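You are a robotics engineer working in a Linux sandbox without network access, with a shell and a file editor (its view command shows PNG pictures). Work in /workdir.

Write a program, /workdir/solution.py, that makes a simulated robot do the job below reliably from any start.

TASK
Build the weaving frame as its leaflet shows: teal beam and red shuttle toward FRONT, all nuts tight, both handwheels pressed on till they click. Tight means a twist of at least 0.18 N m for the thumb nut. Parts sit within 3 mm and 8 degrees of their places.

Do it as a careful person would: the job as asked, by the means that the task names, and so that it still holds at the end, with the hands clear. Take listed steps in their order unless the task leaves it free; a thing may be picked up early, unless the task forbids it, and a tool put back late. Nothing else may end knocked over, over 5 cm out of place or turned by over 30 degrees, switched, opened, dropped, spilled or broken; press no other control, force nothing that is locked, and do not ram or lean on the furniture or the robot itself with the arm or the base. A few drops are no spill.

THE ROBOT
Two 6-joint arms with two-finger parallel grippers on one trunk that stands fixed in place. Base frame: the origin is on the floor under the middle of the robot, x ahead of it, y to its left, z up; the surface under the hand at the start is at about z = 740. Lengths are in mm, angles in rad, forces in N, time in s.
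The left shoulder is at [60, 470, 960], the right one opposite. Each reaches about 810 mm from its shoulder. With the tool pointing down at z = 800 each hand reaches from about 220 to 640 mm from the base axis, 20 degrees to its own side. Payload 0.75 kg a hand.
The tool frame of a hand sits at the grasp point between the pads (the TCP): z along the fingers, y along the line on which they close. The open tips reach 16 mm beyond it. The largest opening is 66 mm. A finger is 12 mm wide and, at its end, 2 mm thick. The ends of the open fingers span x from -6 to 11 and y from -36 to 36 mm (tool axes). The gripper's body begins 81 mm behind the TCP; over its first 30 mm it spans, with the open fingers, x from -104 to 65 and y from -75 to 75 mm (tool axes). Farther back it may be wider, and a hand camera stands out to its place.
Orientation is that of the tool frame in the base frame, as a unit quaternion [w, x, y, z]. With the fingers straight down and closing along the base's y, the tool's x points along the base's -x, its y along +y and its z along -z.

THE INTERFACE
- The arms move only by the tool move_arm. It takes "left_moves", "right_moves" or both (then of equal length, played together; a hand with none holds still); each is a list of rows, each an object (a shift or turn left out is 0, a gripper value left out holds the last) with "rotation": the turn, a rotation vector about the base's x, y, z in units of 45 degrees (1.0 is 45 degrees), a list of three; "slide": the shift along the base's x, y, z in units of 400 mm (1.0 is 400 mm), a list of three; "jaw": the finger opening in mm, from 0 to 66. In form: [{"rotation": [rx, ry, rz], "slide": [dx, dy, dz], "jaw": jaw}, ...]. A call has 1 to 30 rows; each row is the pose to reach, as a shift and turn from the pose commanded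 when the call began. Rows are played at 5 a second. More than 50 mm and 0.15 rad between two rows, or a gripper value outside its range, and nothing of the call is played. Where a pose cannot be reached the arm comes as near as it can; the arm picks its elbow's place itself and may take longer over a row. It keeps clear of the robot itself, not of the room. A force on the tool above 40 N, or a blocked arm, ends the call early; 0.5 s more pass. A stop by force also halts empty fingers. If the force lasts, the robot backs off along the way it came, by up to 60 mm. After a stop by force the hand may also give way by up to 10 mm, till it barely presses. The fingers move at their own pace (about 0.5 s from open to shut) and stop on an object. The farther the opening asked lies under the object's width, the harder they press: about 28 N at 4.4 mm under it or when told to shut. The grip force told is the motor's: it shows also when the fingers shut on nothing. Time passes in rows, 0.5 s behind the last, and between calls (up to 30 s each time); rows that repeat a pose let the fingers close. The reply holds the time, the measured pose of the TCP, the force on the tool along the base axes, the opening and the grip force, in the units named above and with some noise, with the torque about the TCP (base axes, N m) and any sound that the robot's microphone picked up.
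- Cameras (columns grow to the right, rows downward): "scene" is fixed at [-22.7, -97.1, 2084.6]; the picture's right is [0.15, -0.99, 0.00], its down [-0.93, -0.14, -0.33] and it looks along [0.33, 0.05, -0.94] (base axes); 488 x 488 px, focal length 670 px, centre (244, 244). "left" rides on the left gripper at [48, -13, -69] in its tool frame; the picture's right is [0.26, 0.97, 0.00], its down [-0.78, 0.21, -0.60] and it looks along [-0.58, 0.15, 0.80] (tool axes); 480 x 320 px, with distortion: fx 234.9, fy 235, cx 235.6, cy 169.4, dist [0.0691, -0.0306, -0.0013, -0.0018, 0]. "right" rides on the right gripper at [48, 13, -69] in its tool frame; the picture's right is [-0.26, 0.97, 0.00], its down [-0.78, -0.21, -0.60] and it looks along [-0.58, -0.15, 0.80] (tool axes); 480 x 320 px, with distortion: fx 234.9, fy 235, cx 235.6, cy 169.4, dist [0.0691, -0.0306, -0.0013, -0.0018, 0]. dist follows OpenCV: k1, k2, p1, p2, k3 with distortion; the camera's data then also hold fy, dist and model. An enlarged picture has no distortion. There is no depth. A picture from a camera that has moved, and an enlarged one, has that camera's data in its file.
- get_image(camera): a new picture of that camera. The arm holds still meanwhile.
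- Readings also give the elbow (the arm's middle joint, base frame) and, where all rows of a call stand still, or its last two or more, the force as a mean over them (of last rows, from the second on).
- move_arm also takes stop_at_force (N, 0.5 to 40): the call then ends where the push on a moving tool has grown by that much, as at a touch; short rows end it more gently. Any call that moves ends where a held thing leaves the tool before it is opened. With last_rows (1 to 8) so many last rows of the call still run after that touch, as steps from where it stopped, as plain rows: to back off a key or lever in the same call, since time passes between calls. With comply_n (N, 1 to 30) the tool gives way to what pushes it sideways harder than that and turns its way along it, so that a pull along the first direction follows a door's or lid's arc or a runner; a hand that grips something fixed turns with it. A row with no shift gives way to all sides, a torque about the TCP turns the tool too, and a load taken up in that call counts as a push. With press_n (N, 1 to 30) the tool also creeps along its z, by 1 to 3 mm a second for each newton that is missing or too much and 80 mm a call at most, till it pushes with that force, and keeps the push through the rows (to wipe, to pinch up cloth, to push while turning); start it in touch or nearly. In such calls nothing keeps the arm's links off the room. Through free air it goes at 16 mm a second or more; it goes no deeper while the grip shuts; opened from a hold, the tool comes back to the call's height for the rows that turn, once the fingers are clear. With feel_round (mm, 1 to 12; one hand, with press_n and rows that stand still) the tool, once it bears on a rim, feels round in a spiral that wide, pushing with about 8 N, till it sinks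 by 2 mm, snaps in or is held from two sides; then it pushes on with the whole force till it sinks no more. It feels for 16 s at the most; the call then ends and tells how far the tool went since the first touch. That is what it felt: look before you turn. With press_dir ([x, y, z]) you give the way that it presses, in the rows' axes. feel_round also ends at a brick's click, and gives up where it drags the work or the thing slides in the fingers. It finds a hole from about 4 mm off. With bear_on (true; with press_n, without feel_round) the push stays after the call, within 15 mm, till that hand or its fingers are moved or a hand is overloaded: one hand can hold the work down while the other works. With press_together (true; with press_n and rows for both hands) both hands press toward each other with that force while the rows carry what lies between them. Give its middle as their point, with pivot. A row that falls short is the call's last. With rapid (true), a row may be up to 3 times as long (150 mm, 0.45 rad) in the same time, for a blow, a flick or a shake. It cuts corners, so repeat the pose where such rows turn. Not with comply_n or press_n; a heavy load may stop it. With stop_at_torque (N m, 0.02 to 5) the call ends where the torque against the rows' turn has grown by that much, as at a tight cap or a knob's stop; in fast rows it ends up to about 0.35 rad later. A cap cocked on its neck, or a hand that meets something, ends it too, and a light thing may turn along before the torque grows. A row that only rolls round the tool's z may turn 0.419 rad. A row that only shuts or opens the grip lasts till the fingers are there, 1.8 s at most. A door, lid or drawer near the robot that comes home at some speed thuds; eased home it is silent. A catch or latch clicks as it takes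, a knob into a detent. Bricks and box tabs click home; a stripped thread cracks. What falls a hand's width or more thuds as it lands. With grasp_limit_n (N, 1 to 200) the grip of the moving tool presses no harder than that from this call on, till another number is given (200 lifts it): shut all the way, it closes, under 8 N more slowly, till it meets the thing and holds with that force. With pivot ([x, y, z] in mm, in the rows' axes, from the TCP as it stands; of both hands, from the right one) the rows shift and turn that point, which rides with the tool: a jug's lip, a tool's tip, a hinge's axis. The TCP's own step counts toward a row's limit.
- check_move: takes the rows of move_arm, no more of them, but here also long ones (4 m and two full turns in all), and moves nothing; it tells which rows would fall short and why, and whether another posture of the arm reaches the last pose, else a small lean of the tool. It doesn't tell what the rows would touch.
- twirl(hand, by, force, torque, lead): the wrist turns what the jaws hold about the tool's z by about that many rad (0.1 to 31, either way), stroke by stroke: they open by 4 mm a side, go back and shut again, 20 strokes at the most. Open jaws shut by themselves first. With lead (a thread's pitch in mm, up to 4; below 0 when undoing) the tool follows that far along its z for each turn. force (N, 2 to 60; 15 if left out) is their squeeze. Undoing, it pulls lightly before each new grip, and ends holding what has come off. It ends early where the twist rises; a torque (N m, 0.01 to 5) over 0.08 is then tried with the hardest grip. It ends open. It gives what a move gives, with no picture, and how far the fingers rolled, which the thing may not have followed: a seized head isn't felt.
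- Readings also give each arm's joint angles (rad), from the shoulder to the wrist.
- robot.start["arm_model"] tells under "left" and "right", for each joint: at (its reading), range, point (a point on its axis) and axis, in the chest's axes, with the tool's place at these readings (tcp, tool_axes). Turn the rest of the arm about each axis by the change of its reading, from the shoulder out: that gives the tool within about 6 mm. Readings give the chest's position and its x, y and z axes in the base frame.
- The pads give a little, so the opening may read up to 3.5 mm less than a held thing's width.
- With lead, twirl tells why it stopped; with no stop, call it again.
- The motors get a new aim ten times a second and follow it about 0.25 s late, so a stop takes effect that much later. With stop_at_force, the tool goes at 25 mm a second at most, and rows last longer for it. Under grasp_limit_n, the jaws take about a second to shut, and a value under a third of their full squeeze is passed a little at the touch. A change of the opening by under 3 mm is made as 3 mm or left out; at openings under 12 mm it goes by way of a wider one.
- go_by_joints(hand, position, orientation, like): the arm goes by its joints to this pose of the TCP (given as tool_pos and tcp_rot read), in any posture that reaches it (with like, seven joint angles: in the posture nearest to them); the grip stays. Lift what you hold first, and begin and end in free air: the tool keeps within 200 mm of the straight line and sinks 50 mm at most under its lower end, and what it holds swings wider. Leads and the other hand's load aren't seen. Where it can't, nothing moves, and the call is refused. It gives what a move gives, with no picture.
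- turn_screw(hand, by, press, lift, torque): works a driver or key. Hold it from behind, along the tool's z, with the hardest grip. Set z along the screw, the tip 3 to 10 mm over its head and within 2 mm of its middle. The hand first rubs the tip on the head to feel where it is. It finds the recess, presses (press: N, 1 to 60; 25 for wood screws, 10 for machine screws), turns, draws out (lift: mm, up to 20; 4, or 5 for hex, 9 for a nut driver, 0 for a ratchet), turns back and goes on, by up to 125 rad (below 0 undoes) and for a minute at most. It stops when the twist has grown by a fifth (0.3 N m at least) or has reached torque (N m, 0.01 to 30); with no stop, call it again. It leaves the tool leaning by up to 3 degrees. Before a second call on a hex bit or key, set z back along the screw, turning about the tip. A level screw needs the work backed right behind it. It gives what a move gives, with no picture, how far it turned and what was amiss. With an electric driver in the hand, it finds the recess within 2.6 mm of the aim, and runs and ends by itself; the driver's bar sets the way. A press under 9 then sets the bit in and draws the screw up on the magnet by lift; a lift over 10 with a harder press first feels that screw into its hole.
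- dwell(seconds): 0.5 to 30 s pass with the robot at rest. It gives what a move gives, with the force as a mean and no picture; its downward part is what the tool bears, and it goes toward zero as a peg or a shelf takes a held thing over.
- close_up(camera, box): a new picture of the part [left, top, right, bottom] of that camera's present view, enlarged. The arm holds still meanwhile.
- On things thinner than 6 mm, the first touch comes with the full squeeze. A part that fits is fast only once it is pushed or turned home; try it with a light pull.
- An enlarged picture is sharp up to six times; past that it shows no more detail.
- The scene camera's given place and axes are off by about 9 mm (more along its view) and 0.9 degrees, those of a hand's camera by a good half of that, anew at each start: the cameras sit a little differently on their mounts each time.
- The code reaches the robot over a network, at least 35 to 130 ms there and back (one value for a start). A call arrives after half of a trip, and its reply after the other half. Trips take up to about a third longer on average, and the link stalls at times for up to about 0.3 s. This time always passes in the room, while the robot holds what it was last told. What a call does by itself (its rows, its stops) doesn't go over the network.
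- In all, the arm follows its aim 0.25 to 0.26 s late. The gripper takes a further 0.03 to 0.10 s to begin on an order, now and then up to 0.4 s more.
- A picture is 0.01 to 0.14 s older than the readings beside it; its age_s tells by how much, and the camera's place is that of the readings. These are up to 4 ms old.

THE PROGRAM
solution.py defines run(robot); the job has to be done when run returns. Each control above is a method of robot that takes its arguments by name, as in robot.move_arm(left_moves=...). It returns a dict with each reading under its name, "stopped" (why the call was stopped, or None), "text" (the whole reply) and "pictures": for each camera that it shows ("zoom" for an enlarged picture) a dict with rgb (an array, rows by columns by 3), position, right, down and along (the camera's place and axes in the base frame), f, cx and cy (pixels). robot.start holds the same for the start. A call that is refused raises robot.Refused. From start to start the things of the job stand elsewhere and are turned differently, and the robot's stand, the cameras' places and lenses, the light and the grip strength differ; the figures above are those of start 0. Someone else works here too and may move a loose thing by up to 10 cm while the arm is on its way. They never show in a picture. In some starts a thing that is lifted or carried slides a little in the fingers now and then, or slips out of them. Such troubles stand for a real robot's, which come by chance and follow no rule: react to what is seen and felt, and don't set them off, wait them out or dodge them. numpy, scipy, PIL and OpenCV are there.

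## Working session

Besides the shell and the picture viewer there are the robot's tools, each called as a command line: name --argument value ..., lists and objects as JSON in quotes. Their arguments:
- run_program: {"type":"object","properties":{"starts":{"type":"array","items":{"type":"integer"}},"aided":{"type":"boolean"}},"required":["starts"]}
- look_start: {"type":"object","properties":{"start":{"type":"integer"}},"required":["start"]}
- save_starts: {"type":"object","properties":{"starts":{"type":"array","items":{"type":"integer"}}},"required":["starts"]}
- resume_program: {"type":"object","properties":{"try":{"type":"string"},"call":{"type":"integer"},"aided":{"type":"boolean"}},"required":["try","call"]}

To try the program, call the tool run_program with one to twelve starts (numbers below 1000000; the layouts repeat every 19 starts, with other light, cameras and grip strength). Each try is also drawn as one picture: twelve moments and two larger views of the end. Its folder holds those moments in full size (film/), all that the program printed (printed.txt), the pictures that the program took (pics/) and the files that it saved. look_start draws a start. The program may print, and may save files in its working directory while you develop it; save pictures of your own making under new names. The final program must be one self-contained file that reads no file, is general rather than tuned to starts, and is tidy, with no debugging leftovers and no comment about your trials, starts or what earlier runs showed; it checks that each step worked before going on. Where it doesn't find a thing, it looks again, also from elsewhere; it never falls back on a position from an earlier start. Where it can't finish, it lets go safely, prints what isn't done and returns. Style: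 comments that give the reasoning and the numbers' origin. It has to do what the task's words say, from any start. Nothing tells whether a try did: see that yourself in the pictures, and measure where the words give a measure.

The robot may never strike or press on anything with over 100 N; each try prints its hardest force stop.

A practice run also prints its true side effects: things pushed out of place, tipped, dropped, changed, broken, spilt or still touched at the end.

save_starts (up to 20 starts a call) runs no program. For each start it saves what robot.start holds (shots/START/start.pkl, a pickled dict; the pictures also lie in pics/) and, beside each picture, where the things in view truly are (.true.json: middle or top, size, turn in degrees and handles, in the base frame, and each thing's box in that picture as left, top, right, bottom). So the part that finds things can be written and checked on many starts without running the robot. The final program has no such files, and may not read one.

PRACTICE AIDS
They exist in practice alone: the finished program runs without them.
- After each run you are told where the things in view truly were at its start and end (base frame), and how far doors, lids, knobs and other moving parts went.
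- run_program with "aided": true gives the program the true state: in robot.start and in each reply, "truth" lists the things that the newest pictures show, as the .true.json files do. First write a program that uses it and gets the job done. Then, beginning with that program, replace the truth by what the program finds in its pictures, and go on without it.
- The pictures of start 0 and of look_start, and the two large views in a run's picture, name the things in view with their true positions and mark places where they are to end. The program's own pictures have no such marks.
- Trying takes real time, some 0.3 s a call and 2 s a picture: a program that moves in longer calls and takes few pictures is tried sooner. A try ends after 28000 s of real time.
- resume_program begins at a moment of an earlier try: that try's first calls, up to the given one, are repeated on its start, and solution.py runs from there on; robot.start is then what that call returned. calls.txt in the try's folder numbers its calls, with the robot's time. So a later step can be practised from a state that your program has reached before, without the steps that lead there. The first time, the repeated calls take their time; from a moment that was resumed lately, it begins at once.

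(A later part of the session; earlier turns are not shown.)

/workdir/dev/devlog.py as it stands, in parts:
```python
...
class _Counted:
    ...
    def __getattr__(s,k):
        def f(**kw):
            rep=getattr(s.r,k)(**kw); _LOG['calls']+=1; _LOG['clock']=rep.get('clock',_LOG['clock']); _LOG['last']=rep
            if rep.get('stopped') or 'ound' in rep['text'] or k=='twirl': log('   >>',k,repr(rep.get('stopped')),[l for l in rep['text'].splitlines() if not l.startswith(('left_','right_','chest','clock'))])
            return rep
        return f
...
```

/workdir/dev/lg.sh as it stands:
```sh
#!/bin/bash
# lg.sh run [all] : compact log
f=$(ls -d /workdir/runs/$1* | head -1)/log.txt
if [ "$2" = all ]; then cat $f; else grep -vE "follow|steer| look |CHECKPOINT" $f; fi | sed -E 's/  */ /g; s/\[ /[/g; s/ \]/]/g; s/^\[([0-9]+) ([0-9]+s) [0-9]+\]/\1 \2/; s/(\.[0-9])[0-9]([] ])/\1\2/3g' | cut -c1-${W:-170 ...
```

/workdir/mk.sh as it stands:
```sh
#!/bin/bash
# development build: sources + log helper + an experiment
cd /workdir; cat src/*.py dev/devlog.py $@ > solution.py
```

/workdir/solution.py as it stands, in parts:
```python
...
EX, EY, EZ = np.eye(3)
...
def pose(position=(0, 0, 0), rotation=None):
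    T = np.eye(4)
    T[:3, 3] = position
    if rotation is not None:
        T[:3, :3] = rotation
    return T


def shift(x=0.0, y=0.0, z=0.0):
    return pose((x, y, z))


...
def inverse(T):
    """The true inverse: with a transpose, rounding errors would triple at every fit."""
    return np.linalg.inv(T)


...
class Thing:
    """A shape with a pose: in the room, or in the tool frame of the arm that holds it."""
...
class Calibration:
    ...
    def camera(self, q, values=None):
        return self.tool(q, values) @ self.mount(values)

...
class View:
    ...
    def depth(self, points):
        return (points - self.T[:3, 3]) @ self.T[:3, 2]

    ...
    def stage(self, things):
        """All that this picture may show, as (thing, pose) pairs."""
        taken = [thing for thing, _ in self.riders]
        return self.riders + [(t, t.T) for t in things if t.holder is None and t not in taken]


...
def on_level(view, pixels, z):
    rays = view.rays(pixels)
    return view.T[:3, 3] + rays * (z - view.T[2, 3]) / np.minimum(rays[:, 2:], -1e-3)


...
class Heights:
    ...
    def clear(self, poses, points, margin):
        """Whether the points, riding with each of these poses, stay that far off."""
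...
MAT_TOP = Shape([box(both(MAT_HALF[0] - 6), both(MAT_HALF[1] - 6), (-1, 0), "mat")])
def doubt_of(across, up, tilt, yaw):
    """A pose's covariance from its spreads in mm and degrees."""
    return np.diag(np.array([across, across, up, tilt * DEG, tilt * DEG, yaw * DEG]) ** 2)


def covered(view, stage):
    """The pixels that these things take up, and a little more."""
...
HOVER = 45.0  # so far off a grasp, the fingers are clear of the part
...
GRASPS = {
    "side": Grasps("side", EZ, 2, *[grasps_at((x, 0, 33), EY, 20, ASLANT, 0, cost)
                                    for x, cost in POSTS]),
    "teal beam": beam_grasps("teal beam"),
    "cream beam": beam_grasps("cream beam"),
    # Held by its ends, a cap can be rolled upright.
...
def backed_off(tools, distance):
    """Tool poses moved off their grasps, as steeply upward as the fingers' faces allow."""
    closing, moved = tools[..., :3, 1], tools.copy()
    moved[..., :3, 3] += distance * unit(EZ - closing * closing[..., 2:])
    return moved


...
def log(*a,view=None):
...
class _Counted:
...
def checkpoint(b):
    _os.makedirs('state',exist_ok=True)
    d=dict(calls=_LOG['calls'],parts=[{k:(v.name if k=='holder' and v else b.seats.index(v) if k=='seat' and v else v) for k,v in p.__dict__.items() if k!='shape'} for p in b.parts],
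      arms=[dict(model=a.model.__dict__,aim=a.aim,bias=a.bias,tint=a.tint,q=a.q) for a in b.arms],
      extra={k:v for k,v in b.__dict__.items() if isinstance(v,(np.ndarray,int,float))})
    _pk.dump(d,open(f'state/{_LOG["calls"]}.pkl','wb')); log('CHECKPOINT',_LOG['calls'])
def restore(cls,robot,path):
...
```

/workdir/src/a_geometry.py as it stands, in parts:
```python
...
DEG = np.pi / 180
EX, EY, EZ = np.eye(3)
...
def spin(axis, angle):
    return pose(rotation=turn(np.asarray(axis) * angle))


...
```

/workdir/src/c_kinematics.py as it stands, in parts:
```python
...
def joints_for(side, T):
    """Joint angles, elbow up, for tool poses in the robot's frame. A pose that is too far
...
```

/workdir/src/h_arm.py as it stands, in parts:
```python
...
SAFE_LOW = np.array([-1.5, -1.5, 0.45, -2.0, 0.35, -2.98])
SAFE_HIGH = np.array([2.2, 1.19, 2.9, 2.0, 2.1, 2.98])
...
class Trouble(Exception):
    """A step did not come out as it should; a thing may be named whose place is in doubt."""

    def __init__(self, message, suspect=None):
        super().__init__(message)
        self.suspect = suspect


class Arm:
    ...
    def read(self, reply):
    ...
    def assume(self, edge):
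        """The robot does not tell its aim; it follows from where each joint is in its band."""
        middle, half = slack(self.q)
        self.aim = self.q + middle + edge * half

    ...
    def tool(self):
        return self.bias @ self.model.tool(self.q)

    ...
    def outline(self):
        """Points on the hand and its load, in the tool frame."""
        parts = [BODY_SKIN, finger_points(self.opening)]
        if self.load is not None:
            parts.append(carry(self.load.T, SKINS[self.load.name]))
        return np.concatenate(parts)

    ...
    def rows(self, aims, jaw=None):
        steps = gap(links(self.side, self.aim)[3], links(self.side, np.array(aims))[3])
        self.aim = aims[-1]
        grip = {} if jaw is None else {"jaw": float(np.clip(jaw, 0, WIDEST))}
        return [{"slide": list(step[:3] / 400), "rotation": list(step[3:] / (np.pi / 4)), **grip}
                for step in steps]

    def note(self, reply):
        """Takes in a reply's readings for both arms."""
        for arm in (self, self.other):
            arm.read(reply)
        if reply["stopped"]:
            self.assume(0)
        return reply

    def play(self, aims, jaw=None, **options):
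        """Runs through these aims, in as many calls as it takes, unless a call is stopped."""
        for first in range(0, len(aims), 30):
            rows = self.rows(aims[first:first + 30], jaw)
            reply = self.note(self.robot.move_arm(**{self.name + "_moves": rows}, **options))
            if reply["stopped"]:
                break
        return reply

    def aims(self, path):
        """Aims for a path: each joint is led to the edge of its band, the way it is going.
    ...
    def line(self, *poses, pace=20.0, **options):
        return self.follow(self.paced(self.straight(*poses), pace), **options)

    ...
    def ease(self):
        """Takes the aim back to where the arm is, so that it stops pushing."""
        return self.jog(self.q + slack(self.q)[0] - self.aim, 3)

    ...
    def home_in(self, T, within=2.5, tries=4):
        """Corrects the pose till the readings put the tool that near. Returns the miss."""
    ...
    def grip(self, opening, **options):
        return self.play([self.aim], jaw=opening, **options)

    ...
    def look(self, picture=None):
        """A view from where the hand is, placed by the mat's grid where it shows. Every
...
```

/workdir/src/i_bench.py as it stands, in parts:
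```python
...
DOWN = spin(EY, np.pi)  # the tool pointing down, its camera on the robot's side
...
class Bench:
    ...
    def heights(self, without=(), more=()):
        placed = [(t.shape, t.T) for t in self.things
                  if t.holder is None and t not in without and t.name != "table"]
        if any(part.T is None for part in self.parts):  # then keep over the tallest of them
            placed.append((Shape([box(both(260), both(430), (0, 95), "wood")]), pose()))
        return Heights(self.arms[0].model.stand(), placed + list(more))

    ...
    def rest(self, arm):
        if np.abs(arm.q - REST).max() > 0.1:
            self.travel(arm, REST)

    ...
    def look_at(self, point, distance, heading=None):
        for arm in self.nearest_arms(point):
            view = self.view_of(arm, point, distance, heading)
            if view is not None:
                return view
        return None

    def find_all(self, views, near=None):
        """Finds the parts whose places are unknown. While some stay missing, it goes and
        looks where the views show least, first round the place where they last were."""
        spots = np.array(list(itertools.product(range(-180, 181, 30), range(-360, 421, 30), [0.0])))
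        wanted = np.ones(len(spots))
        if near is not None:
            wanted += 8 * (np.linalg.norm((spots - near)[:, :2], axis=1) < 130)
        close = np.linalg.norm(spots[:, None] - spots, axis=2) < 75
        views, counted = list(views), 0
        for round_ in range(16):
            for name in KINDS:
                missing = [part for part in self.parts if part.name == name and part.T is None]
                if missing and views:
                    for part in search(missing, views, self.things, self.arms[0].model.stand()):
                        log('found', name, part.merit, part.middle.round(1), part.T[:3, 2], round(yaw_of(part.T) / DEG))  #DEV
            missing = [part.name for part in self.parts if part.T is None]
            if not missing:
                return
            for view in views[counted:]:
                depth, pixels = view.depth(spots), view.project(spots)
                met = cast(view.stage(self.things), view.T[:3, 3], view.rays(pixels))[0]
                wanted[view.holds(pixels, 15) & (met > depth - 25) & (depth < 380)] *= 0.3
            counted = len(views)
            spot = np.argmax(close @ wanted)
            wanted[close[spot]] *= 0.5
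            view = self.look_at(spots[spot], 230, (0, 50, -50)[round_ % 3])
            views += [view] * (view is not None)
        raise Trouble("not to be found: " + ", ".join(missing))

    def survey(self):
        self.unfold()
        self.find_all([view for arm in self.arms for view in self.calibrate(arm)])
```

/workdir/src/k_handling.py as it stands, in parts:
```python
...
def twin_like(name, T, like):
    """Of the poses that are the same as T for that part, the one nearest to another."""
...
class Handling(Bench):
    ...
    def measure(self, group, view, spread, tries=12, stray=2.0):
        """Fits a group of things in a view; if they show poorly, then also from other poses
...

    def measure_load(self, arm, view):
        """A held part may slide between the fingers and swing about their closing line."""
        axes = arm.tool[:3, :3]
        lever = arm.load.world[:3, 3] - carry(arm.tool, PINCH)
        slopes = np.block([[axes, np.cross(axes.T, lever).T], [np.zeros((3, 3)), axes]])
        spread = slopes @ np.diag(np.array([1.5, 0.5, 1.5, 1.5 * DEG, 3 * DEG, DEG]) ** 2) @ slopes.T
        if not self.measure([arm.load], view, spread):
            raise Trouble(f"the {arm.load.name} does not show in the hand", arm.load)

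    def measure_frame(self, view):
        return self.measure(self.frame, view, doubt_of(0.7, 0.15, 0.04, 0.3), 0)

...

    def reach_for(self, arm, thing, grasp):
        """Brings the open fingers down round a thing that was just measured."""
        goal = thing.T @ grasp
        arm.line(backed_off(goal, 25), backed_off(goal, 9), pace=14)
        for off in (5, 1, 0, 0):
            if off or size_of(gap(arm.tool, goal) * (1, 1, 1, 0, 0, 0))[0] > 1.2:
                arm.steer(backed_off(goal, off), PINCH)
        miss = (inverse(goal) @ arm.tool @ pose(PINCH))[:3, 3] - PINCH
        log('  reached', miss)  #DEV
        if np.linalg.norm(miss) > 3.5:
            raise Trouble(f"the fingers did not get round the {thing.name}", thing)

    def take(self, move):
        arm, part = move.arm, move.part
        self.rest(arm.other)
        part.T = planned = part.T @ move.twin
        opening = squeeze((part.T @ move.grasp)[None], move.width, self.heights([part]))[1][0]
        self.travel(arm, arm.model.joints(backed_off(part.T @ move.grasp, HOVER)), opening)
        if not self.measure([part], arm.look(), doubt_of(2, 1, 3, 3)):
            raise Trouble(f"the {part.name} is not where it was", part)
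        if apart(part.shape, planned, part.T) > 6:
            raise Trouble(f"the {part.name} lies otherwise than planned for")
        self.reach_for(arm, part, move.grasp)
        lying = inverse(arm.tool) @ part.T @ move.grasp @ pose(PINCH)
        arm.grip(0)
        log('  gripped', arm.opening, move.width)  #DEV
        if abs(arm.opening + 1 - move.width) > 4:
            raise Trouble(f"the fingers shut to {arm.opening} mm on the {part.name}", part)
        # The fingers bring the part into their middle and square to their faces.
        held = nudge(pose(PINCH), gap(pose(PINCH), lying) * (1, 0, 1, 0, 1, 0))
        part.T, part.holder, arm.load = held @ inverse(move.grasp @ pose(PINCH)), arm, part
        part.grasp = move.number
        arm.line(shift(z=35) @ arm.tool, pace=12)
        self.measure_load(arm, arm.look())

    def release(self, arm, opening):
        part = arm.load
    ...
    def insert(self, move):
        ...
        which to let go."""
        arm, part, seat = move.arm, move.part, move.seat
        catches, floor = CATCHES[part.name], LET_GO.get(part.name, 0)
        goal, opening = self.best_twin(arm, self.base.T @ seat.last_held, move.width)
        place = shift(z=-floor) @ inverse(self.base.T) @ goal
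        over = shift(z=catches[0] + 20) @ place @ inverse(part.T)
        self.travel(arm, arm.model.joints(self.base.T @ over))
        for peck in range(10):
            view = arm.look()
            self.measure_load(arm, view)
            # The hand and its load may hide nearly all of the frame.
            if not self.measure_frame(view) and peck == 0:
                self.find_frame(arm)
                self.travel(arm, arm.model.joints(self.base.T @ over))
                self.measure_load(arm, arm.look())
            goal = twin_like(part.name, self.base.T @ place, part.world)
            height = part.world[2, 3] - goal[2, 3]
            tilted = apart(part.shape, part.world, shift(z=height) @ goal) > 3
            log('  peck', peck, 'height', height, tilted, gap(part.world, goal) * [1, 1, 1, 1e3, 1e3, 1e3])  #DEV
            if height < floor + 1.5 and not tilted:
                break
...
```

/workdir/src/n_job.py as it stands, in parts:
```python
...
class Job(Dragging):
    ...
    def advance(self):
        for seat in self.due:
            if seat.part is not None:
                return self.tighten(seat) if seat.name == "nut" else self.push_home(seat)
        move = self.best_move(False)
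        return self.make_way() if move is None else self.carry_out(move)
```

```bash
cd /workdir && python - <<'EOF'
import re
def sub(f,a,b,n=1):
    s=open(f).read(); assert a in s,(f,a); open(f,'w').write(s.replace(a,b,n))
sub('src/h_arm.py','''            rows = self.rows(aims[first:first + 30], jaw)
            reply = self.note(self.robot.move_arm(**{self.name + "_moves": rows}, **options))
''','''            before, rows = self.aim, self.rows(aims[first:first + 30], jaw)
            try:
                reply = self.note(self.robot.move_arm(**{self.name + "_moves": rows}, **options))
            except self.robot.Refused as refusal:
                self.aim = before
                raise Trouble(f"a move was refused: {refusal}") from None
''')
sub('src/i_bench.py','''    def find_all(self, views, near=None):
        """Finds the parts whose places are unknown. While some stay missing, it goes and
        looks where the views show least, first round the place where they last were."""
''','''    def find_all(self, parts, views, near=None):
        """Finds the parts whose places are unknown. While some stay missing, it goes and
        looks where the views show least, first round the place where they last were."""
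''')
sub('src/i_bench.py','missing = [part for part in self.parts if part.name == name and part.T is None]','missing = [part for part in parts if part.name == name and part.T is None]')
sub('src/i_bench.py','missing = [part.name for part in self.parts if part.T is None]','missing = [part.name for part in parts if part.T is None]')
sub('src/i_bench.py','self.find_all([view for arm','self.find_all(self.parts, [view for arm')
sub('src/k_handling.py','''    def reach_for(self''','''    def check_mat(self, view):
        """Someone else may have put a part where the mat is taken to be bare."""
        taken = cv2.dilate(np.uint8(covered(view, view.stage(self.things))), np.ones((15, 15))) > 0
        odd = covered(view, [(Thing("mat's top", MAT_TOP), pose())]) & ~taken & ~view.blue
        spots = on_level(view, np.argwhere(cv2.erode(np.uint8(odd), np.ones((7, 7))))[:, ::-1], 0.0)
        area = (view.depth(spots) ** 2).sum() / view.f ** 2
        log('  odd', area)  #DEV
        if area > 200:  # mm², two fifths of a nut
            raise Trouble("something unknown lies on the mat", place=np.median(spots, 0))

    def reach_for(self''')
sub('src/h_arm.py','''    """A step did not come out as it should; a thing may be named whose place is in doubt."""

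    def __init__(self, message, suspect=None):
        super().__init__(message)
        self.suspect = suspect
''','''    """A step did not come out as it should. A thing or a place may be named that is in doubt."""

    def __init__(self, message, suspect=None, place=None):
        super().__init__(message)
        self.suspect, self.place = suspect, place
''')
s=open('src/n_job.py').read()
s+='''
    def withdraw(self, arm):
        """Frees a hand that is down among the parts, and takes it up. Returns the place
        where it lost its load, if it did."""
        arm.ease()
        part, place = arm.load, None
        if part is not None and arm.opening < GRASPS[part.name].widths[part.grasp] - 4.5:
            place = part.middle * (1, 1, 0)
            part.T = part.holder = arm.load = None
        for k in range(3):
            if self.heights().clear(arm.tool[None], arm.outline(), 12.0)[0]:
                break
            if arm.load is None and k == 0:
                arm.grip(arm.opening + 8)
            arm.home_in(backed_off(arm.tool, HOVER), 8, 2)
        return place

    def relocate_frame(self):
        view = self.look_at(self.base.middle, 260)
        if view is not None and self.measure(self.frame, view, doubt_of(2, 0.15, 0.04, 1), 40, 4):
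            return
        members, last = self.frame + self.aboard, self.base.T
        kept = [part.T for part in members]
        for part in members:
            part.T = None
        try:
            self.find_all([self.base], [view] * (view is not None), last[:3, 3])
        finally:
            found = last if self.base.T is None else self.base.T
            for part, T in zip(members, kept):
                part.T = found @ inverse(last) @ T

    def take_stock(self, place, suspect=None):
        """Looks whether the parts round a place are where they were. Returns the view."""
        view = self.look_at(place, 210)
        for part in self.parts[1:]:
            doubted = part is suspect or part.seat is None and part.T is not None and (
                np.linalg.norm((part.middle - place)[:2]) < 130)
            if not doubted or part.holder is not None:
                continue
            if view is not None and self.measure([part], view, doubt_of(2, 1, 3, 3), 6):
                continue
            close = self.look_at(part.middle, 170, 45)
            if close is None or not self.measure([part], close, doubt_of(2, 2, 4, 4), 30, 3):
                self.unseat(part)
                part.T = None
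        return view

    def unseat(self, part):
        if part.seat is not None:
            part.seat.part, part.seat.done, part.seat = None, False, None

    def recover(self, trouble):
        """Gets the hands clear and brings what is known of the bench up to date."""
        place, suspect = trouble.place, trouble.suspect
        for arm in sorted(self.arms, key=lambda arm: arm.load is None):
            lost = self.withdraw(arm)
            place = place if lost is None else lost
        self.relocate_frame()
        if suspect is not None and suspect.T is not None and suspect is not self.base:
            if suspect.holder is None:
                place = suspect.middle
            else:
                self.find_load(suspect.holder)
        view = None if place is None else self.take_stock(place, suspect)
        self.find_all(self.parts, [view] * (view is not None), place)

    def find_load(self, arm):
        """A part that has swung far in the fingers is looked for by the other hand's camera."""
        self.rest(arm)
        self.measure_load(arm, arm.look(), 80, 5)

    def inspect(self):
        """A last look at every part in its seat."""
        views = [self.look_at(self.base.middle + EZ * 30, 220, heading) for heading in (-50, 50)]
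        for view in views:
            if view is not None:
                self.measure_frame(view)
        return True

    def build(self):
        """Returns whether the frame was finished."""
        trouble, failures = None, 0
        for _ in range(150):
            try:
                if trouble is not None:
                    self.recover(trouble)
                    trouble = None
                checkpoint(self)  #DEV
                if self.due:
                    self.advance()
                elif self.inspect():
                    return True
            except Trouble as error:
                print(error)
                log('TROUBLE', str(error))  #DEV
                checkpoint(self)  #DEV
                trouble, failures = error, failures + 1
                if failures > MAX_FAILURES:
                    break
        return False


MAX_FAILURES = 4
'''
open('src/n_job.py','w').write(s)
sub('src/k_handling.py','def measure_load(self, arm, view):','def measure_load(self, arm, view, tries=12, stray=2.0):')
sub('src/k_handling.py','if not self.measure([arm.load], view, spread):','if not self.measure([arm.load], view, spread, tries, stray):')
sub('src/k_handling.py','''        if not self.measure([part], arm.look(), doubt_of(2, 1, 3, 3)):
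            raise Trouble(f"the {part.name} is not where it was", part)
''','''        view = arm.look()
        if not self.measure([part], view, doubt_of(2, 1, 3, 3)):
            raise Trouble(f"the {part.name} is not where it was", part)
        self.check_mat(view)
''')
sub('src/k_handling.py','''        self.measure_load(arm, arm.look())
        goal = twin_like(part.name, goal, part.world)
        arm.line(shift(z=4)''','''        view = arm.look()
        self.measure_load(arm, view)
        self.check_mat(view)
        goal = twin_like(part.name, goal, part.world)
        arm.line(shift(z=4)''')
EOF
cat > dev/full.py <<'EOF'
def run(robot):
    b=Job(_Counted(robot)); _LOG['bench']=b
    b.survey(); ok=b.build(); log('END',ok,[s.name for s in b.seats if not s.done]); print('END',ok,[s.name for s in b.seats if not s.done])
    for a in b.arms: b.rest(a)
EOF
cat > dev/res.sh <<'EOF'
#!/bin/bash
# res.sh run call : build a resume of that checkpoint
d=$(ls -d /workdir/runs/$1* | head -1)
cat > /tmp/res.py <<E
def run(robot):
    b=restore(Job,_Counted(robot),'$d/state/$2.pkl')
    $3
    ok=b.build(); log('END',ok,[s.name for s in b.seats if not s.done]); print('END',ok,[s.name for s in b.seats if not s.done])
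    for a in b.arms: b.rest(a)
E
/workdir/mk.sh /tmp/res.py; echo $(basename $d) $2
EOF
chmod +x dev/res.sh; dev/res.sh 029_start8 278; python -c "import ast;ast.parse(open('solution.py').read())"
```

```text
029_start8 278
```

resume_program --try "029_start8" --call 278

```text
start 8: the program ran to its end; ended at 417 s after 70 calls; force stops 0; side effects: none; picture: runs/034_start8/film.png
truly, at the start (base frame, mm): frame base middle [415.0, 20.0, 790.0], turned -90.0 degrees; frame side middle [420.0, 175.0, 771.0], turned -91.0 degrees; frame side middle [420.0, 237.0, 771.0], turned -89.0 degrees; teal cloth beam middle [407.0, -232.0, 771.0], turned 0.0 degrees; cream warp beam middle [473.0, -232.0, 771.0], turned 0.0 degrees; bearing cap middle [320.0, 298.0, 760.0], turned -103.0 degrees; bearing cap middle [505.0, 404.0, 750.0], turned 76.0 degrees; bearing cap middle [397.0, 361.0, 760.0], turned 168.0 degrees; bearing cap middle [523.0, 290.0, 759.0], turned -51.0 degrees; heddle middle [528.0, -225.0, 796.0], turned -90.0 degrees; shed stick middle [352.0, -225.0, 773.0], turned -90.0 degrees; red stick shuttle middle [305.0, -225.0, 773.0], turned -90.0 degrees; handwheel middle [246.0, -130.0, 772.0], turned -161.0 degrees; handwheel middle [246.0, -200.0, 772.0], turned -161.0 degrees; thumb nut middle [255.0, 290.0, 757.0], turned -90.0 degrees; thumb nut middle [255.0, 228.0, 757.0], turned -90.0 degrees
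truly, at the end (base frame, mm): frame base middle [418.0, -10.0, 790.0], turned -59.0 degrees; frame side middle [455.0, -70.0, 787.0], turned -59.0 degrees; frame side middle [382.0, 52.0, 787.0], turned -59.0 degrees; teal cloth beam middle [365.0, -47.0, 796.0], turned -149.0 degrees; cream warp beam middle [479.0, 18.0, 796.0], turned 31.0 degrees; bearing cap middle [387.0, -111.0, 813.0], turned 118.0 degrees; bearing cap middle [505.0, 404.0, 750.0], turned 76.0 degrees; bearing cap middle [314.0, 10.0, 813.0], turned 122.0 degrees; bearing cap middle [452.0, 91.0, 813.0], turned -59.0 degrees; heddle middle [528.0, -225.0, 796.0], turned -90.0 degrees; shed stick middle [352.0, -225.0, 773.0], turned -90.0 degrees; red stick shuttle middle [305.0, -225.0, 773.0], turned -90.0 degrees; handwheel middle [246.0, -130.0, 772.0], turned -161.0 degrees; handwheel middle [246.0, -200.0, 772.0], turned -161.0 degrees; thumb nut middle [255.0, 290.0, 757.0], turned -90.0 degrees; thumb nut middle [255.0, 228.0, 757.0], turned -90.0 degrees
a move was refused: row 1 steps farther than a row can; nothing moved
a move was refused: row 1 steps farther than a row can; nothing moved
a move was refused: row 1 steps farther than a row can; nothing moved
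a move was refused: row 1 steps farther than a row can; nothing moved
the right arm was held up on its way
END False ['cap', 'nut', 'nut', 'nut', 'nut', 'wheel', 'wheel', 'heddle', 'shuttle', 'shed stick']
```

```bash
cd /workdir; W=220 dev/lg.sh 034 all | grep -v CHECKP | head -90
```

```text
278 0s PLAN [(-62, 9, -11)] ['nut'] 31.35
278 0s MOVE nut left 2.17 to [-91.95 322.9 0.0] lean [0.2 0. -0.9]
279 328s follow left 18 [-1.92 -0.71 -1.3 -4.3 1.4 -10.3] [-2.6 4.6 1.4]
280 328s #1 look left True [0.3 0.2 0.3 -0.6 1.4 -1.5] 2
280 328s measure nut 1 tries 12 0.75 [-0.85 -0.8 -0.4 -61.0 47.6 -332.5]
280 328s odd 0.0
281 330s follow left 6 [0.33 1.61 0.4 6.5 -2.2 4.6] [0.2 -0.5 1.6]
281 330s steer [0.1 1.69 -3.49 6.5 -2.2 4.6] [-2.7 -7.6 -1. 2.6 -2.4 -1.3] [0.2 -0.5 1.6]
282 331s steer [-0.05 0. -4.89 3.0 1.0 -0.1] [-2.8 -3.3 -8.3 3.3 3.9 -3.6] [0.4 -1.3 1.7]
283 332s steer [0.31 -0.65 -0.9 -0. -0.7 -0.0] [-2.8 -5.3 -8.9 2.9 3.3 -3.3] [-1.0 0.1 1.5]
284 333s steer [0.42 -1.18 0.1 -2.3 -1.3 0.1] [-2.8 -6.2 -9.2 3.2 -0.2 -3.2] [-1.0 2.6 4.1]
285 334s reached [1.14 -0.47 0.3]
286 335s gripped 25.2 25.5
287 336s follow left 5 [0.68 -0.82 0.4 -0.0 -1.7 4.5] [0.3 0.3 -3.2]
288 336s #2 look left True [-0. 0.2 -0.3 1.7 -0.2 0.] 2
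288 336s measure nut 1 tries 0 0.79 [-0.26 0.5 1.1 16.9 -14.8 -3.2]
290 346s follow left 41 [-0.93 0.2 -1.3 2.4 0.93 -3.8] [0.7 -0.6 1.9]
291 346s #3 look left True [0.3 -0.2 0. 0.9 4.4 -0.2] 2
291 346s measure nut 1 tries 12 0.74 [-0.21 -0.3 0.3 -10.1 13.8 -1.7]
291 346s odd 0.0
292 348s follow left 5 [-1.41 1.46 0.2 1.3 2.1 0.3] [1.1 -0.9 1.0]
292 348s steer [-1.42 1.47 -1.2 1.3 2.1 0.3] [4.3 -4.2 -1. 6.7 -2.4 -6.] [1.1 -0.9 1.0]
293 349s steer [1.03 0.13 -2.3 -3.5 -8.8 2.9] [5.1 -7.0 -1.7 5.4 -5.7 -1.6] [-0.5 0.4 1.1]
294 350s lowered -0.23 of 0.5 owed 0 [2.34 -0.3 0.2 -6.1 -14.3 2.6] [-1.6 -0.0 3.2]
296 352s follow left 6 [0.97 0.2 -1.84 0.1 -5.1 0.0] [-0.3 -0.7 -1.9]
297 352s #4 look left True [0.5 -0.1 -0. 0.8 3.2 1.] 1
297 352s measure nut 1 tries 0 0.75 [-1.16 -0.3 0.0 1.9 -11.4 -9.5]
297 352s PLAN [(-61, 9, -11)] [] 31.99
298 357s follow left 13 [0.21 -3.86 2.8 -7.1 -2.2 -3.1] [0.0 0.3 -2.8]
300 365s follow right 34 [-3.15 1. 0.65 2.8 -4.0 2.2] [-2.2 -4.6 0.7]
301 365s #5 look right True [-0.1 -0.4 0. 0.5 0.6 -1.6] 1
301 365s measure base 8 tries 0 0.92 [0.16 -0.1 -0.0 -0.3 -0.5 -0.8]
302 367s follow right 5 [0.41 -1.82 -1.3 -2.7 3.2 2.5] [0.1 0.7 1.]
302 367s steer [0.37 -1.83 -5.3 -2.7 3.2 2.5] [4.3 -6.6 -1. 0.8 -2.4 6.] [0.1 0.7 1.]
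303 368s steer [0.8 -1.1 -5.41 -2.52 3.4 2.3] [4.2 -2.0 -8.3 -3.6 7.2 6.4] [0.6 1.5 1.1]
304 368s steer [0.49 0.82 -1.5 7.8 5.1 -1.9] [3.8 -2.0 -10.2 -0.5 5.2 7.1] [1.1 -0.9 1.4]
305 369s steer [1.06 1.02 0.4 10.8 2.9 -3.0] [3.2 -3.8 -9.6 -0.8 0.3 9.2] [-0.1 0.1 1.7]
306 370s reached [-0.53 0.92 1.3]
307 371s drag 0 [-9.99 1.84 -15.6] [-0.7 -2.3 2.7] 0.0 19.4
308 372s drag 0 [-9.83 1.66 -2.1] [4.1 1.2 2.5] 0.3 19.4
309 373s drag 0 [-9.38 1.87 10.0] [10.5 6.5 2.6] 0.3 19.4
310 374s drag 0 [-6.29 2.66 18.4] [11.2 7.3 0.9] 0.1 19.4
311 375s drag 1 [-13.89 4.39 0.1] [11.6 5.0 1.1] -0.0 19.4
312 376s drag 2 [-12.86 6.42 -6.8] [10.3 2.5 2.1] -0.2 19.4
313 377s drag 3 [-11.38 4.93 -9.8] [9.2 -0.0 4.3] -0.3 19.4
314 378s drag 4 [-7.47 2.2 -23.] [8. -0.32 1.2] -0.4 19.7
315 379s drag 4 [-5.55 1.66 -0.0] [11.7 2.3 0.7] -0.2 19.4
316 380s drag 5 [-6.4 1.64 -15.48] [8.8 1.7 1.0] -0.3 19.7
317 381s drag 7 [-13.12 4.59 -41.8] [6.2 -0.9 -0.1] -0.3 19.7
318 382s drag 7 [-12.32 4.32 -4.4] [8.8 0.1 -0.1] -0.1 19.4
319 383s drag 8 [-5.98 1.03 -16.2] [8. 0.8 -0.6] -0.2 19.4
320 384s drag 8 [-5.72 0.93 -4.1] [10.7 -0.5 3.5] -0.1 19.4
321 385s drag 9 [-8.1 2.42 -7.02] [10.4 2.2 2.1] -0.3 19.4
322 386s drag 10 [-11.73 4.22 -22.6] [7.5 3.1 2.7] -0.3 19.4
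323 387s drag 10 [-6.41 4.14 -25.1] [7.4 -0.2 -1.5] -0.3 19.4
324 388s drag 10 [-6.31 4.14 -25.2] [7.2 -0.5 -1.6] -0.4 19.4
325 389s drag 10 [-6.21 4.17 -25.2] [7. -0.2 -1.2] -0.4 19.4
326 390s drag 10 [-6.11 4.16 -25.3] [6.9 -1.4 -1.8] -0.4 19.4
327 391s drag 10 [-6.01 4.13 -25.0] [8.1 -0.3 -2.1] -0.4 19.4
328 391s drag 10 [-6.01 4.04 -25.0] [7.4 -1.4 -2.7] -0.4 19.4
329 392s drag 10 [-5.91 4.04 -25.1] [6.7 -0.0 -2.5] -0.4 19.4
330 393s drag 10 [-5.72 3.94 -25.3] [6.6 -0.5 -0.6] -0.4 19.4
332 395s dragged [38.2 -3.88 235.61]
333 396s TROUBLE a move was refused: row 1 steps farther than a row can; nothing moved
336 400s TROUBLE a move was refused: row 1 steps farther than a row can; nothing moved
338 403s TROUBLE a move was refused: row 1 steps farther than a row can; nothing moved
340 406s TROUBLE a move was refused: row 1 steps farther than a row can; nothing moved
344 417s follow right 41 [-10.65 10.15 2.5 -4.2 5.5 9.6] [1.7 1.5 1.5]
344 417s travel clock: 417.3
left_tool_pos: [191.9, 358.4, 1038.9]
left_tcp_rot: [0.006, 0.003, 1.0, 0.0]
left_ft_force: [0.7, 1.4, -0.7]
left_wrist_torque: [-0.01, -0.04, -0.06]
left_width: 34.0
left_finger_force: 0.0
left_joint angles: [0.712, -0.632, 0.0, 2.197, -0.009, 1.567, 0.707]
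left_elbow: [-38.0, 554.1, 1 [-0.08 0. 0.01 0. -0.0 -0.0]
344 417s TROUBLE the right arm was held up on its way
344 417s END False ['cap', 'nut', 'nut', 'nut', 'nut', 'wheel', 'wheel', 'heddle', 'shuttle', 'shed stick']
```

```bash
cd /workdir/runs/034_start8; ls; tail -n +300 calls.txt | cut -c1-330 | head -36
```

```text
calls.txt
film
film.png
log.txt
pics
printed.txt
solution.py
state
views
300 364.8 s move_arm
301 364.9 s close_up
302 366.7 s move_arm
303 367.5 s move_arm
304 368.3 s move_arm
305 369.1 s move_arm
306 370.0 s move_arm
307 371.0 s move_arm
308 372.0 s move_arm
309 373.1 s move_arm
310 374.1 s move_arm
311 375.1 s move_arm
312 376.1 s move_arm
313 377.2 s move_arm
314 378.2 s move_arm
315 379.2 s move_arm
316 380.2 s move_arm
317 381.2 s move_arm
318 382.2 s move_arm
319 383.2 s move_arm
320 384.2 s move_arm
321 385.2 s move_arm
322 386.3 s move_arm
323 387.1 s move_arm
324 387.9 s move_arm
325 388.7 s move_arm
326 389.8 s move_arm
327 390.6 s move_arm
328 391.4 s move_arm
329 392.2 s move_arm
330 393.1 s move_arm
331 393.9 s move_arm
332 395.1 s move_arm
333 396.5 s move_arm
334 397.9 s move_arm
335 399.1 s move_arm
```

View /workdir/runs/034_start8/film.png

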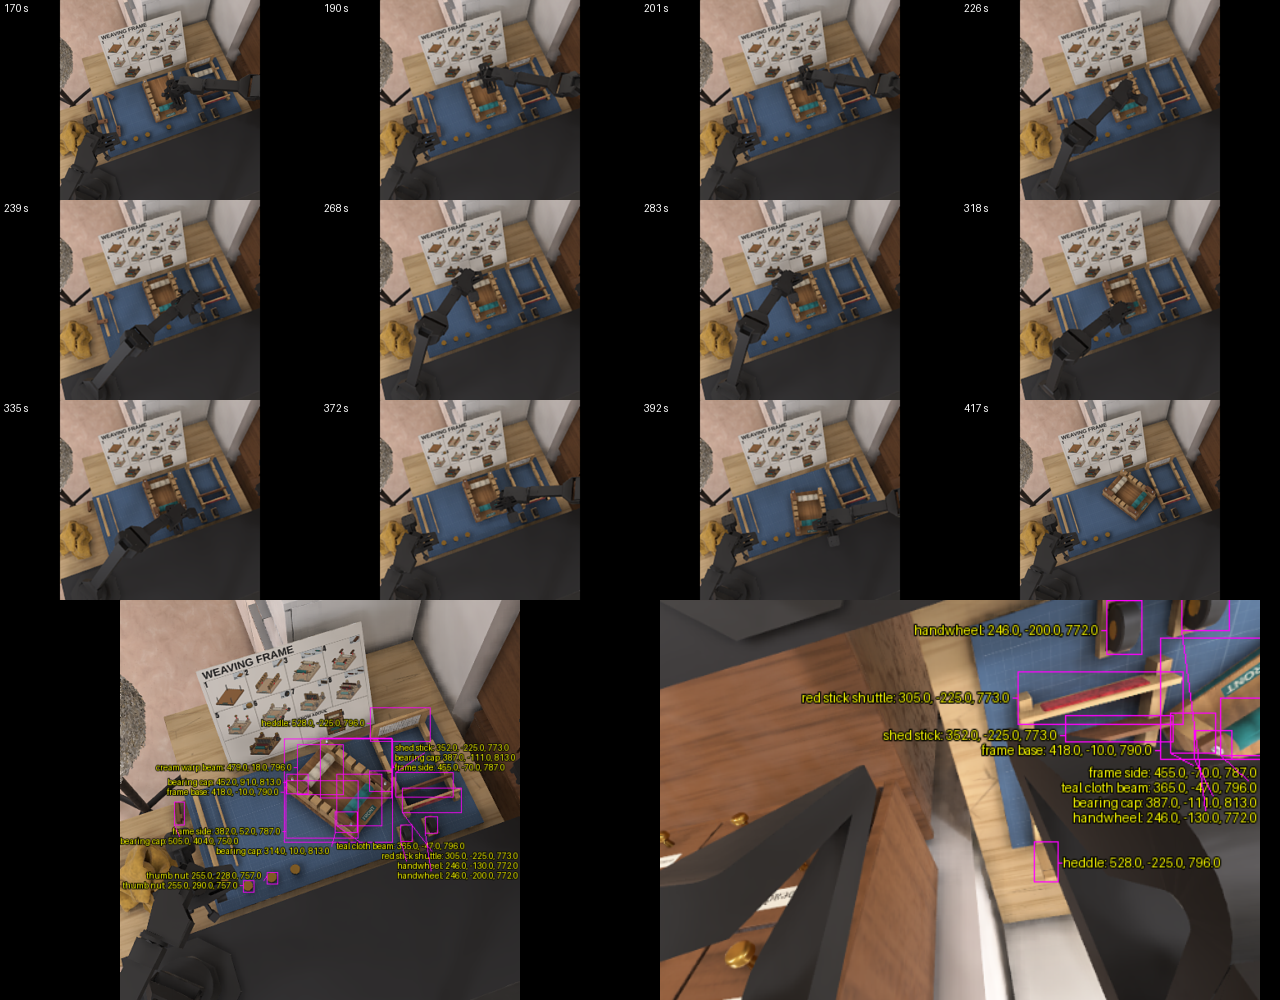

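```bash
cd /workdir; python - <<'EOF'
s=open('dev/devlog.py').read()
a=s.index("            if rep.get('stopped') or"); b=s.index("            return rep")
s=s[:a]+'''            odd=[l for l in rep['text'].splitlines() if l.strip() and not l.startswith(('left_','right_','chest','clock'))]
            if k!='close_up' and (rep.get('stopped') or odd): log('   >>',repr(rep.get('stopped')),' | '.join(odd)[:400])
'''+s[b:]
open('dev/devlog.py','w').write(s)
EOF
ls runs/034_start8/state; dev/res.sh 034_start8 297 "globals()['MAX_FAILURES']=0; Job.rest_=Job.rest"; sed -i '$d' solution.py; tail -5 solution.py
```

```text
278.pkl
297.pkl
333.pkl
336.pkl
338.pkl
340.pkl
344.pkl
034_start8 297
    return b
def run(robot):
    b=restore(Job,_Counted(robot),'/workdir/runs/034_start8/state/297.pkl')
    globals()['MAX_FAILURES']=0; Job.rest_=Job.rest
    ok=b.build(); log('END',ok,[s.name for s in b.seats if not s.done]); print('END',ok,[s.name for s in b.seats if not s.done])
```

resume_program --try "034_start8" --call 297

```text
start 8: the program ran to its end; ended at 398 s after 37 calls; force stops 0; side effects: none; picture: runs/035_start8/film.png
truly, at the start (base frame, mm): frame base middle [415.0, 20.0, 790.0], turned -90.0 degrees; frame side middle [420.0, 175.0, 771.0], turned -91.0 degrees; frame side middle [420.0, 237.0, 771.0], turned -89.0 degrees; teal cloth beam middle [407.0, -232.0, 771.0], turned 0.0 degrees; cream warp beam middle [473.0, -232.0, 771.0], turned 0.0 degrees; bearing cap middle [320.0, 298.0, 760.0], turned -103.0 degrees; bearing cap middle [505.0, 404.0, 750.0], turned 76.0 degrees; bearing cap middle [397.0, 361.0, 760.0], turned 168.0 degrees; bearing cap middle [523.0, 290.0, 759.0], turned -51.0 degrees; heddle middle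 [528.0, -225.0, 796.0], turned -90.0 degrees; shed stick middle [352.0, -225.0, 773.0], turned -90.0 degrees; red stick shuttle middle [305.0, -225.0, 773.0], turned -90.0 degrees; handwheel middle [246.0, -130.0, 772.0], turned -161.0 degrees; handwheel middle [246.0, -200.0, 772.0], turned -161.0 degrees; thumb nut middle [255.0, 290.0, 757.0], turned -90.0 degrees; thumb nut middle [255.0, 228.0, 757.0], turned -90.0 degrees
truly, at the end (base frame, mm): frame base middle [362.0, 26.0, 790.0], turned -89.0 degrees; frame side middle [364.0, -44.0, 787.0], turned -89.0 degrees; frame side middle [361.0, 96.0, 787.0], turned -89.0 degrees; teal cloth beam middle [297.0, 19.0, 796.0], turned 1.0 degrees; cream warp beam middle [429.0, 20.0, 796.0], turned 1.0 degrees; bearing cap middle [284.0, -45.0, 813.0], turned 91.0 degrees; bearing cap middle [505.0, 404.0, 750.0], turned 76.0 degrees; bearing cap middle [281.0, 94.0, 813.0], turned 90.0 degrees; bearing cap middle [441.0, 97.0, 813.0], turned -88.0 degrees; heddle middle [528.0, -225.0, 796.0], turned -90.0 degrees; shed stick middle [352.0, -225.0, 773.0], turned -90.0 degrees; red stick shuttle middle [305.0, -225.0, 773.0], turned -90.0 degrees; handwheel middle [246.0, -130.0, 772.0], turned -161.0 degrees; handwheel middle [246.0, -200.0, 772.0], turned -161.0 degrees; thumb nut middle [255.0, 290.0, 757.0], turned -90.0 degrees; thumb nut middle [255.0, 228.0, 757.0], turned -90.0 degrees
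a move was refused: row 1 steps farther than a row can; nothing moved
END False ['cap', 'nut', 'nut', 'nut', 'nut', 'wheel', 'wheel', 'heddle', 'shuttle', 'shed stick']
```

```bash
cd /workdir; W=420 dev/lg.sh 035 | head -50
```

```text
297 0s PLAN [(-61, 9, -11)] [] 31.99
298 357s >> None left joints allow a turn about the tool's z of: [3.665, -2.269]
299 364s >> None right joints allow a turn about the tool's z of: [4.887, -1.222]
300 365s >> None right joints allow a turn about the tool's z of: [5.061, -0.873]
301 365s measure base 8 tries 0 0.92 [0.19 -0.1 -0.0 -0.3 -0.5 -0.9]
302 367s >> None right joints allow a turn about the tool's z of: [5.061, -0.873]
303 368s >> None right joints allow a turn about the tool's z of: [5.061, -0.873]
304 368s >> None right joints allow a turn about the tool's z of: [5.061, -0.873]
305 369s >> None right joints allow a turn about the tool's z of: [5.061, -0.873]
306 370s >> None right joints allow a turn about the tool's z of: [5.061, -0.873]
306 370s reached [0.42 -0.66 -0.2]
307 371s >> None right joints allow a turn about the tool's z of: [5.061, -0.873]
307 371s drag 0 [-9.99 1.85 -15.5] [-0.1 -1.5 2.8] 0.0 19.4
308 372s >> None right joints allow a turn about the tool's z of: [5.061, -0.873]
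308 372s drag 0 [-9.81 1.99 2.1] [4.8 3.2 5.1] 0.2 19.4
309 373s >> None right joints allow a turn about the tool's z of: [5.061, -0.873]
309 373s drag 0 [-8.89 2.63 13.1] [9.7 7.7 1.1] 0.3 19.4
310 374s >> None right joints allow a turn about the tool's z of: [5.061, -0.873]
310 374s drag 0 [-6.73 3.36 18.5] [11.0 6.1 1.0] 0.0 19.4
311 375s >> None right joints allow a turn about the tool's z of: [5.061, -0.873]
311 375s drag 1 [-13.69 5.39 -2.1] [11.4 4.9 0.5] -0.0 19.4
312 376s >> None right joints allow a turn about the tool's z of: [5.061, -0.873]
312 376s drag 1 [-6.7 5.24 10.16] [12.5 2.4 3.4] -0.1 19.4
313 377s >> None right joints allow a turn about the tool's z of: [5.061, -1.047]
313 377s drag 2 [-13.32 6.36 -1.1] [12.2 0.1 2.5] -0.2 19.4
314 378s >> None right joints allow a turn about the tool's z of: [5.061, -1.047]
314 378s drag 4 [-12.11 1.42 -42.5] [7.5 0.4 2.4] -0.5 19.7
315 379s >> None right joints allow a turn about the tool's z of: [4.887, -1.047]
315 379s drag 5 [-10.22 0.88 -24.3] [10.0 4.0 0.9] -0.4 19.7
316 380s >> None right joints allow a turn about the tool's z of: [4.887, -1.047]
316 380s drag 6 [-10.13 3.06 -20.7] [9.8 4.5 -0.1] -0.3 19.4
317 381s >> None right joints allow a turn about the tool's z of: [4.887, -1.047]
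317 381s drag 6 [-4.74 2.43 1.1] [11.0 1.8 0.6] -0.2 19.4
318 382s >> None right joints allow a turn about the tool's z of: [4.887, -1.222]
318 382s drag 7 [-14.05 5.23 -12.9] [10.9 0.7 1.9] -0.2 19.4
319 384s >> None right joints allow a turn about the tool's z of: [4.887, -1.222]
319 384s drag 9 [-12.59 4.74 -42.5] [8.3 -0.1 -0.2] -0.4 19.4
320 384s >> None right joints allow a turn about the tool's z of: [0.0, -0.349]
320 384s drag 10 [-7.02 3.05 -28.5] [6.2 -1.0 0.4] -0.1 19.4
321 386s >> None right hand out of reach, approached as far as the arm can: row 2 (row 2: the arm would meet the robot's body; short by 4.0 mm and 0.017 rad) | right joints allow a turn about the tool's z of: [0.0, -0.175]
321 386s drag 10 [-6.75 2.97 -21.5] [6.3 -1.3 -0.3] -0.0 19.4
322 386s >> None right hand out of reach, approached as far as the arm can: row 2 (row 2: the arm would meet the robot's body; short by 7.0 mm and 0.017 rad) | right joints allow a turn about the tool's z of: [0.0, -0.175]
322 386s drag 10 [-6.53 2.87 -19.8] [7.5 -1.3 -0.7] -0.1 19.4
323 387s >> None right hand out of reach, approached as far as the arm can: row 1 (row 1: the arm would meet the robot's body; short by 3.0 mm and 0.017 rad) | right joints allow a turn about the tool's z of: [0.0, -0.175]
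323 387s drag 10 [-6.41 2.78 -18.6] [6.4 -0.5 -0.0] -0.1 19.4
324 388s >> None right hand out of reach, approached as far as the arm can: row 2 (row 2: the arm would meet the robot's body; short by 6.0 mm and 0.017 rad) | right joints allow a turn about the tool's z of: [0.0, -0.175]
324 388s drag 10 [-6.32 2.7 -17.76] [7. -1.2 -0.1] -0.1 19.4
325 389s >> None right hand out of reach, approached as far as the arm can: row 1 (row 1: the arm would meet the robot's body; short by 3.0 mm and 0.0 rad) | right joints allow a turn about the tool's z of: [0.0, -0.175]
325 389s drag 10 [-6.22 2.7 -17.83] [7.0 -1.5 -1.2] -0.2 19.4
326 390s >> None right hand out of reach, approached as far as the arm can: row 2 (row 2: the arm would meet the robot's body; short by 6.0 mm and 0.017 rad) | right joints allow a turn about the tool's z of: [0.0, -0.175]
```

```bash
cd /workdir; sed -i "s/if l.strip() and not l.startswith/if l.strip() and 'joints allow' not in l and not l.startswith/; s/if k!='close_up' and/if k not in('close_up','check_move') and/" dev/devlog.py
cat > dev/e30.py <<'EOF'
import re
def run(robot):
    b=restore(Job,_Counted(robot),'/workdir/runs/012_start8/state/44.pkl')
    L,R=b.arms; R.read(robot.start); R.assume(0); L.read(robot.start); L.assume(0)
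    b.rest(L); b.rest(R)
    res=[]; rng=np.random.default_rng(0)
    for k in range(420):
        arm=b.arms[k%2]
        y=rng.uniform(-330,150)*-arm.side; z=rng.choice([760,790,820,860,920,1000]); head=rng.uniform(-np.pi,np.pi)
        lean=rng.choice([0,0,15,30,45])*DEG; az=rng.uniform(-np.pi,np.pi)
        Rm=spin(EZ,az)@spin(EY,lean)@spin(EZ,head)@DOWN
        poses=np.array([shift(x,y,z)@Rm for x in np.linspace(400,100,21)])
        q=joints_for(arm.side,poses); ok=np.minimum(q-SAFE_LOW,SAFE_HIGH-q).min(-1)>0
        if ok.sum()<6: continue
        first=np.argmax(ok); n=first
        while n<21 and ok[n] and abs(q[n,5]-q[first,5])<2: n+=1
        if n-first<5: continue
        aims=list(np.linspace(arm.aim,joints_for(arm.side,shift(z=60)@poses[first]),8)[1:])+list(q[first:n])
        before=arm.aim; rows=arm.rows(aims); arm.aim=before
        try: rep=robot.check_move(**{arm.name+'_moves':rows})
        except robot.Refused as e: log('refused',str(e)); continue
        res.append(dict(side=arm.side,aims=np.array(aims),text=rep['text']))
        if len(res)<4: log(rep['text'][:900])
    _pk.dump(res,open('probe.pkl','wb')); log(len(res))
EOF
./mk.sh dev/e30.py
```

```text
(no output)
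```

resume_program --try "012_start8" --call 44

```text
start 8: the program ran to its end; ended at 96 s after 343 calls; force stops 0; side effects: none; picture: runs/036_start8/film.png
truly, at the start (base frame, mm): frame base middle [415.0, 20.0, 790.0], turned -90.0 degrees; frame side middle [420.0, 175.0, 771.0], turned -91.0 degrees; frame side middle [420.0, 237.0, 771.0], turned -89.0 degrees; teal cloth beam middle [407.0, -232.0, 771.0], turned 0.0 degrees; cream warp beam middle [473.0, -232.0, 771.0], turned 0.0 degrees; bearing cap middle [320.0, 298.0, 760.0], turned -103.0 degrees; bearing cap middle [505.0, 404.0, 750.0], turned 76.0 degrees; bearing cap middle [397.0, 361.0, 760.0], turned 168.0 degrees; bearing cap middle [523.0, 290.0, 759.0], turned -51.0 degrees; heddle middle [528.0, -225.0, 796.0], turned -90.0 degrees; shed stick middle [352.0, -225.0, 773.0], turned -90.0 degrees; red stick shuttle middle [305.0, -225.0, 773.0], turned -90.0 degrees; handwheel middle [246.0, -130.0, 772.0], turned -161.0 degrees; handwheel middle [246.0, -200.0, 772.0], turned -161.0 degrees; thumb nut middle [255.0, 290.0, 757.0], turned -90.0 degrees; thumb nut middle [255.0, 228.0, 757.0], turned -90.0 degrees
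truly, at the end (base frame, mm): frame base middle [415.0, 20.0, 790.0], turned -90.0 degrees; frame side middle [420.0, 175.0, 771.0], turned -91.0 degrees; frame side middle [420.0, 237.0, 771.0], turned -89.0 degrees; teal cloth beam middle [407.0, -232.0, 771.0], turned 0.0 degrees; cream warp beam middle [473.0, -232.0, 771.0], turned 0.0 degrees; bearing cap middle [320.0, 298.0, 760.0], turned -103.0 degrees; bearing cap middle [505.0, 404.0, 750.0], turned 76.0 degrees; bearing cap middle [397.0, 361.0, 760.0], turned 168.0 degrees; bearing cap middle [523.0, 290.0, 759.0], turned -51.0 degrees; heddle middle [528.0, -225.0, 796.0], turned -90.0 degrees; shed stick middle [352.0, -225.0, 773.0], turned -90.0 degrees; red stick shuttle middle [305.0, -225.0, 773.0], turned -90.0 degrees; handwheel middle [246.0, -130.0, 772.0], turned -161.0 degrees; handwheel middle [246.0, -200.0, 772.0], turned -161.0 degrees; thumb nut middle [255.0, 290.0, 757.0], turned -90.0 degrees; thumb nut middle [255.0, 228.0, 757.0], turned -90.0 degrees
```

```bash
cd /workdir; W=900 dev/lg.sh 036 | head -30
```

```text
45 60s every row is in reach
45 60s left hand would fall short: row 20, 21, 22, 23, 24, 25, 26, 27, 28 (row 20: the arm would meet the robot's body; short by 9.0 mm and 0.0 rad; no clear posture reaches the last pose from here)
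45 60s every row is in reach
45 60s 342
```

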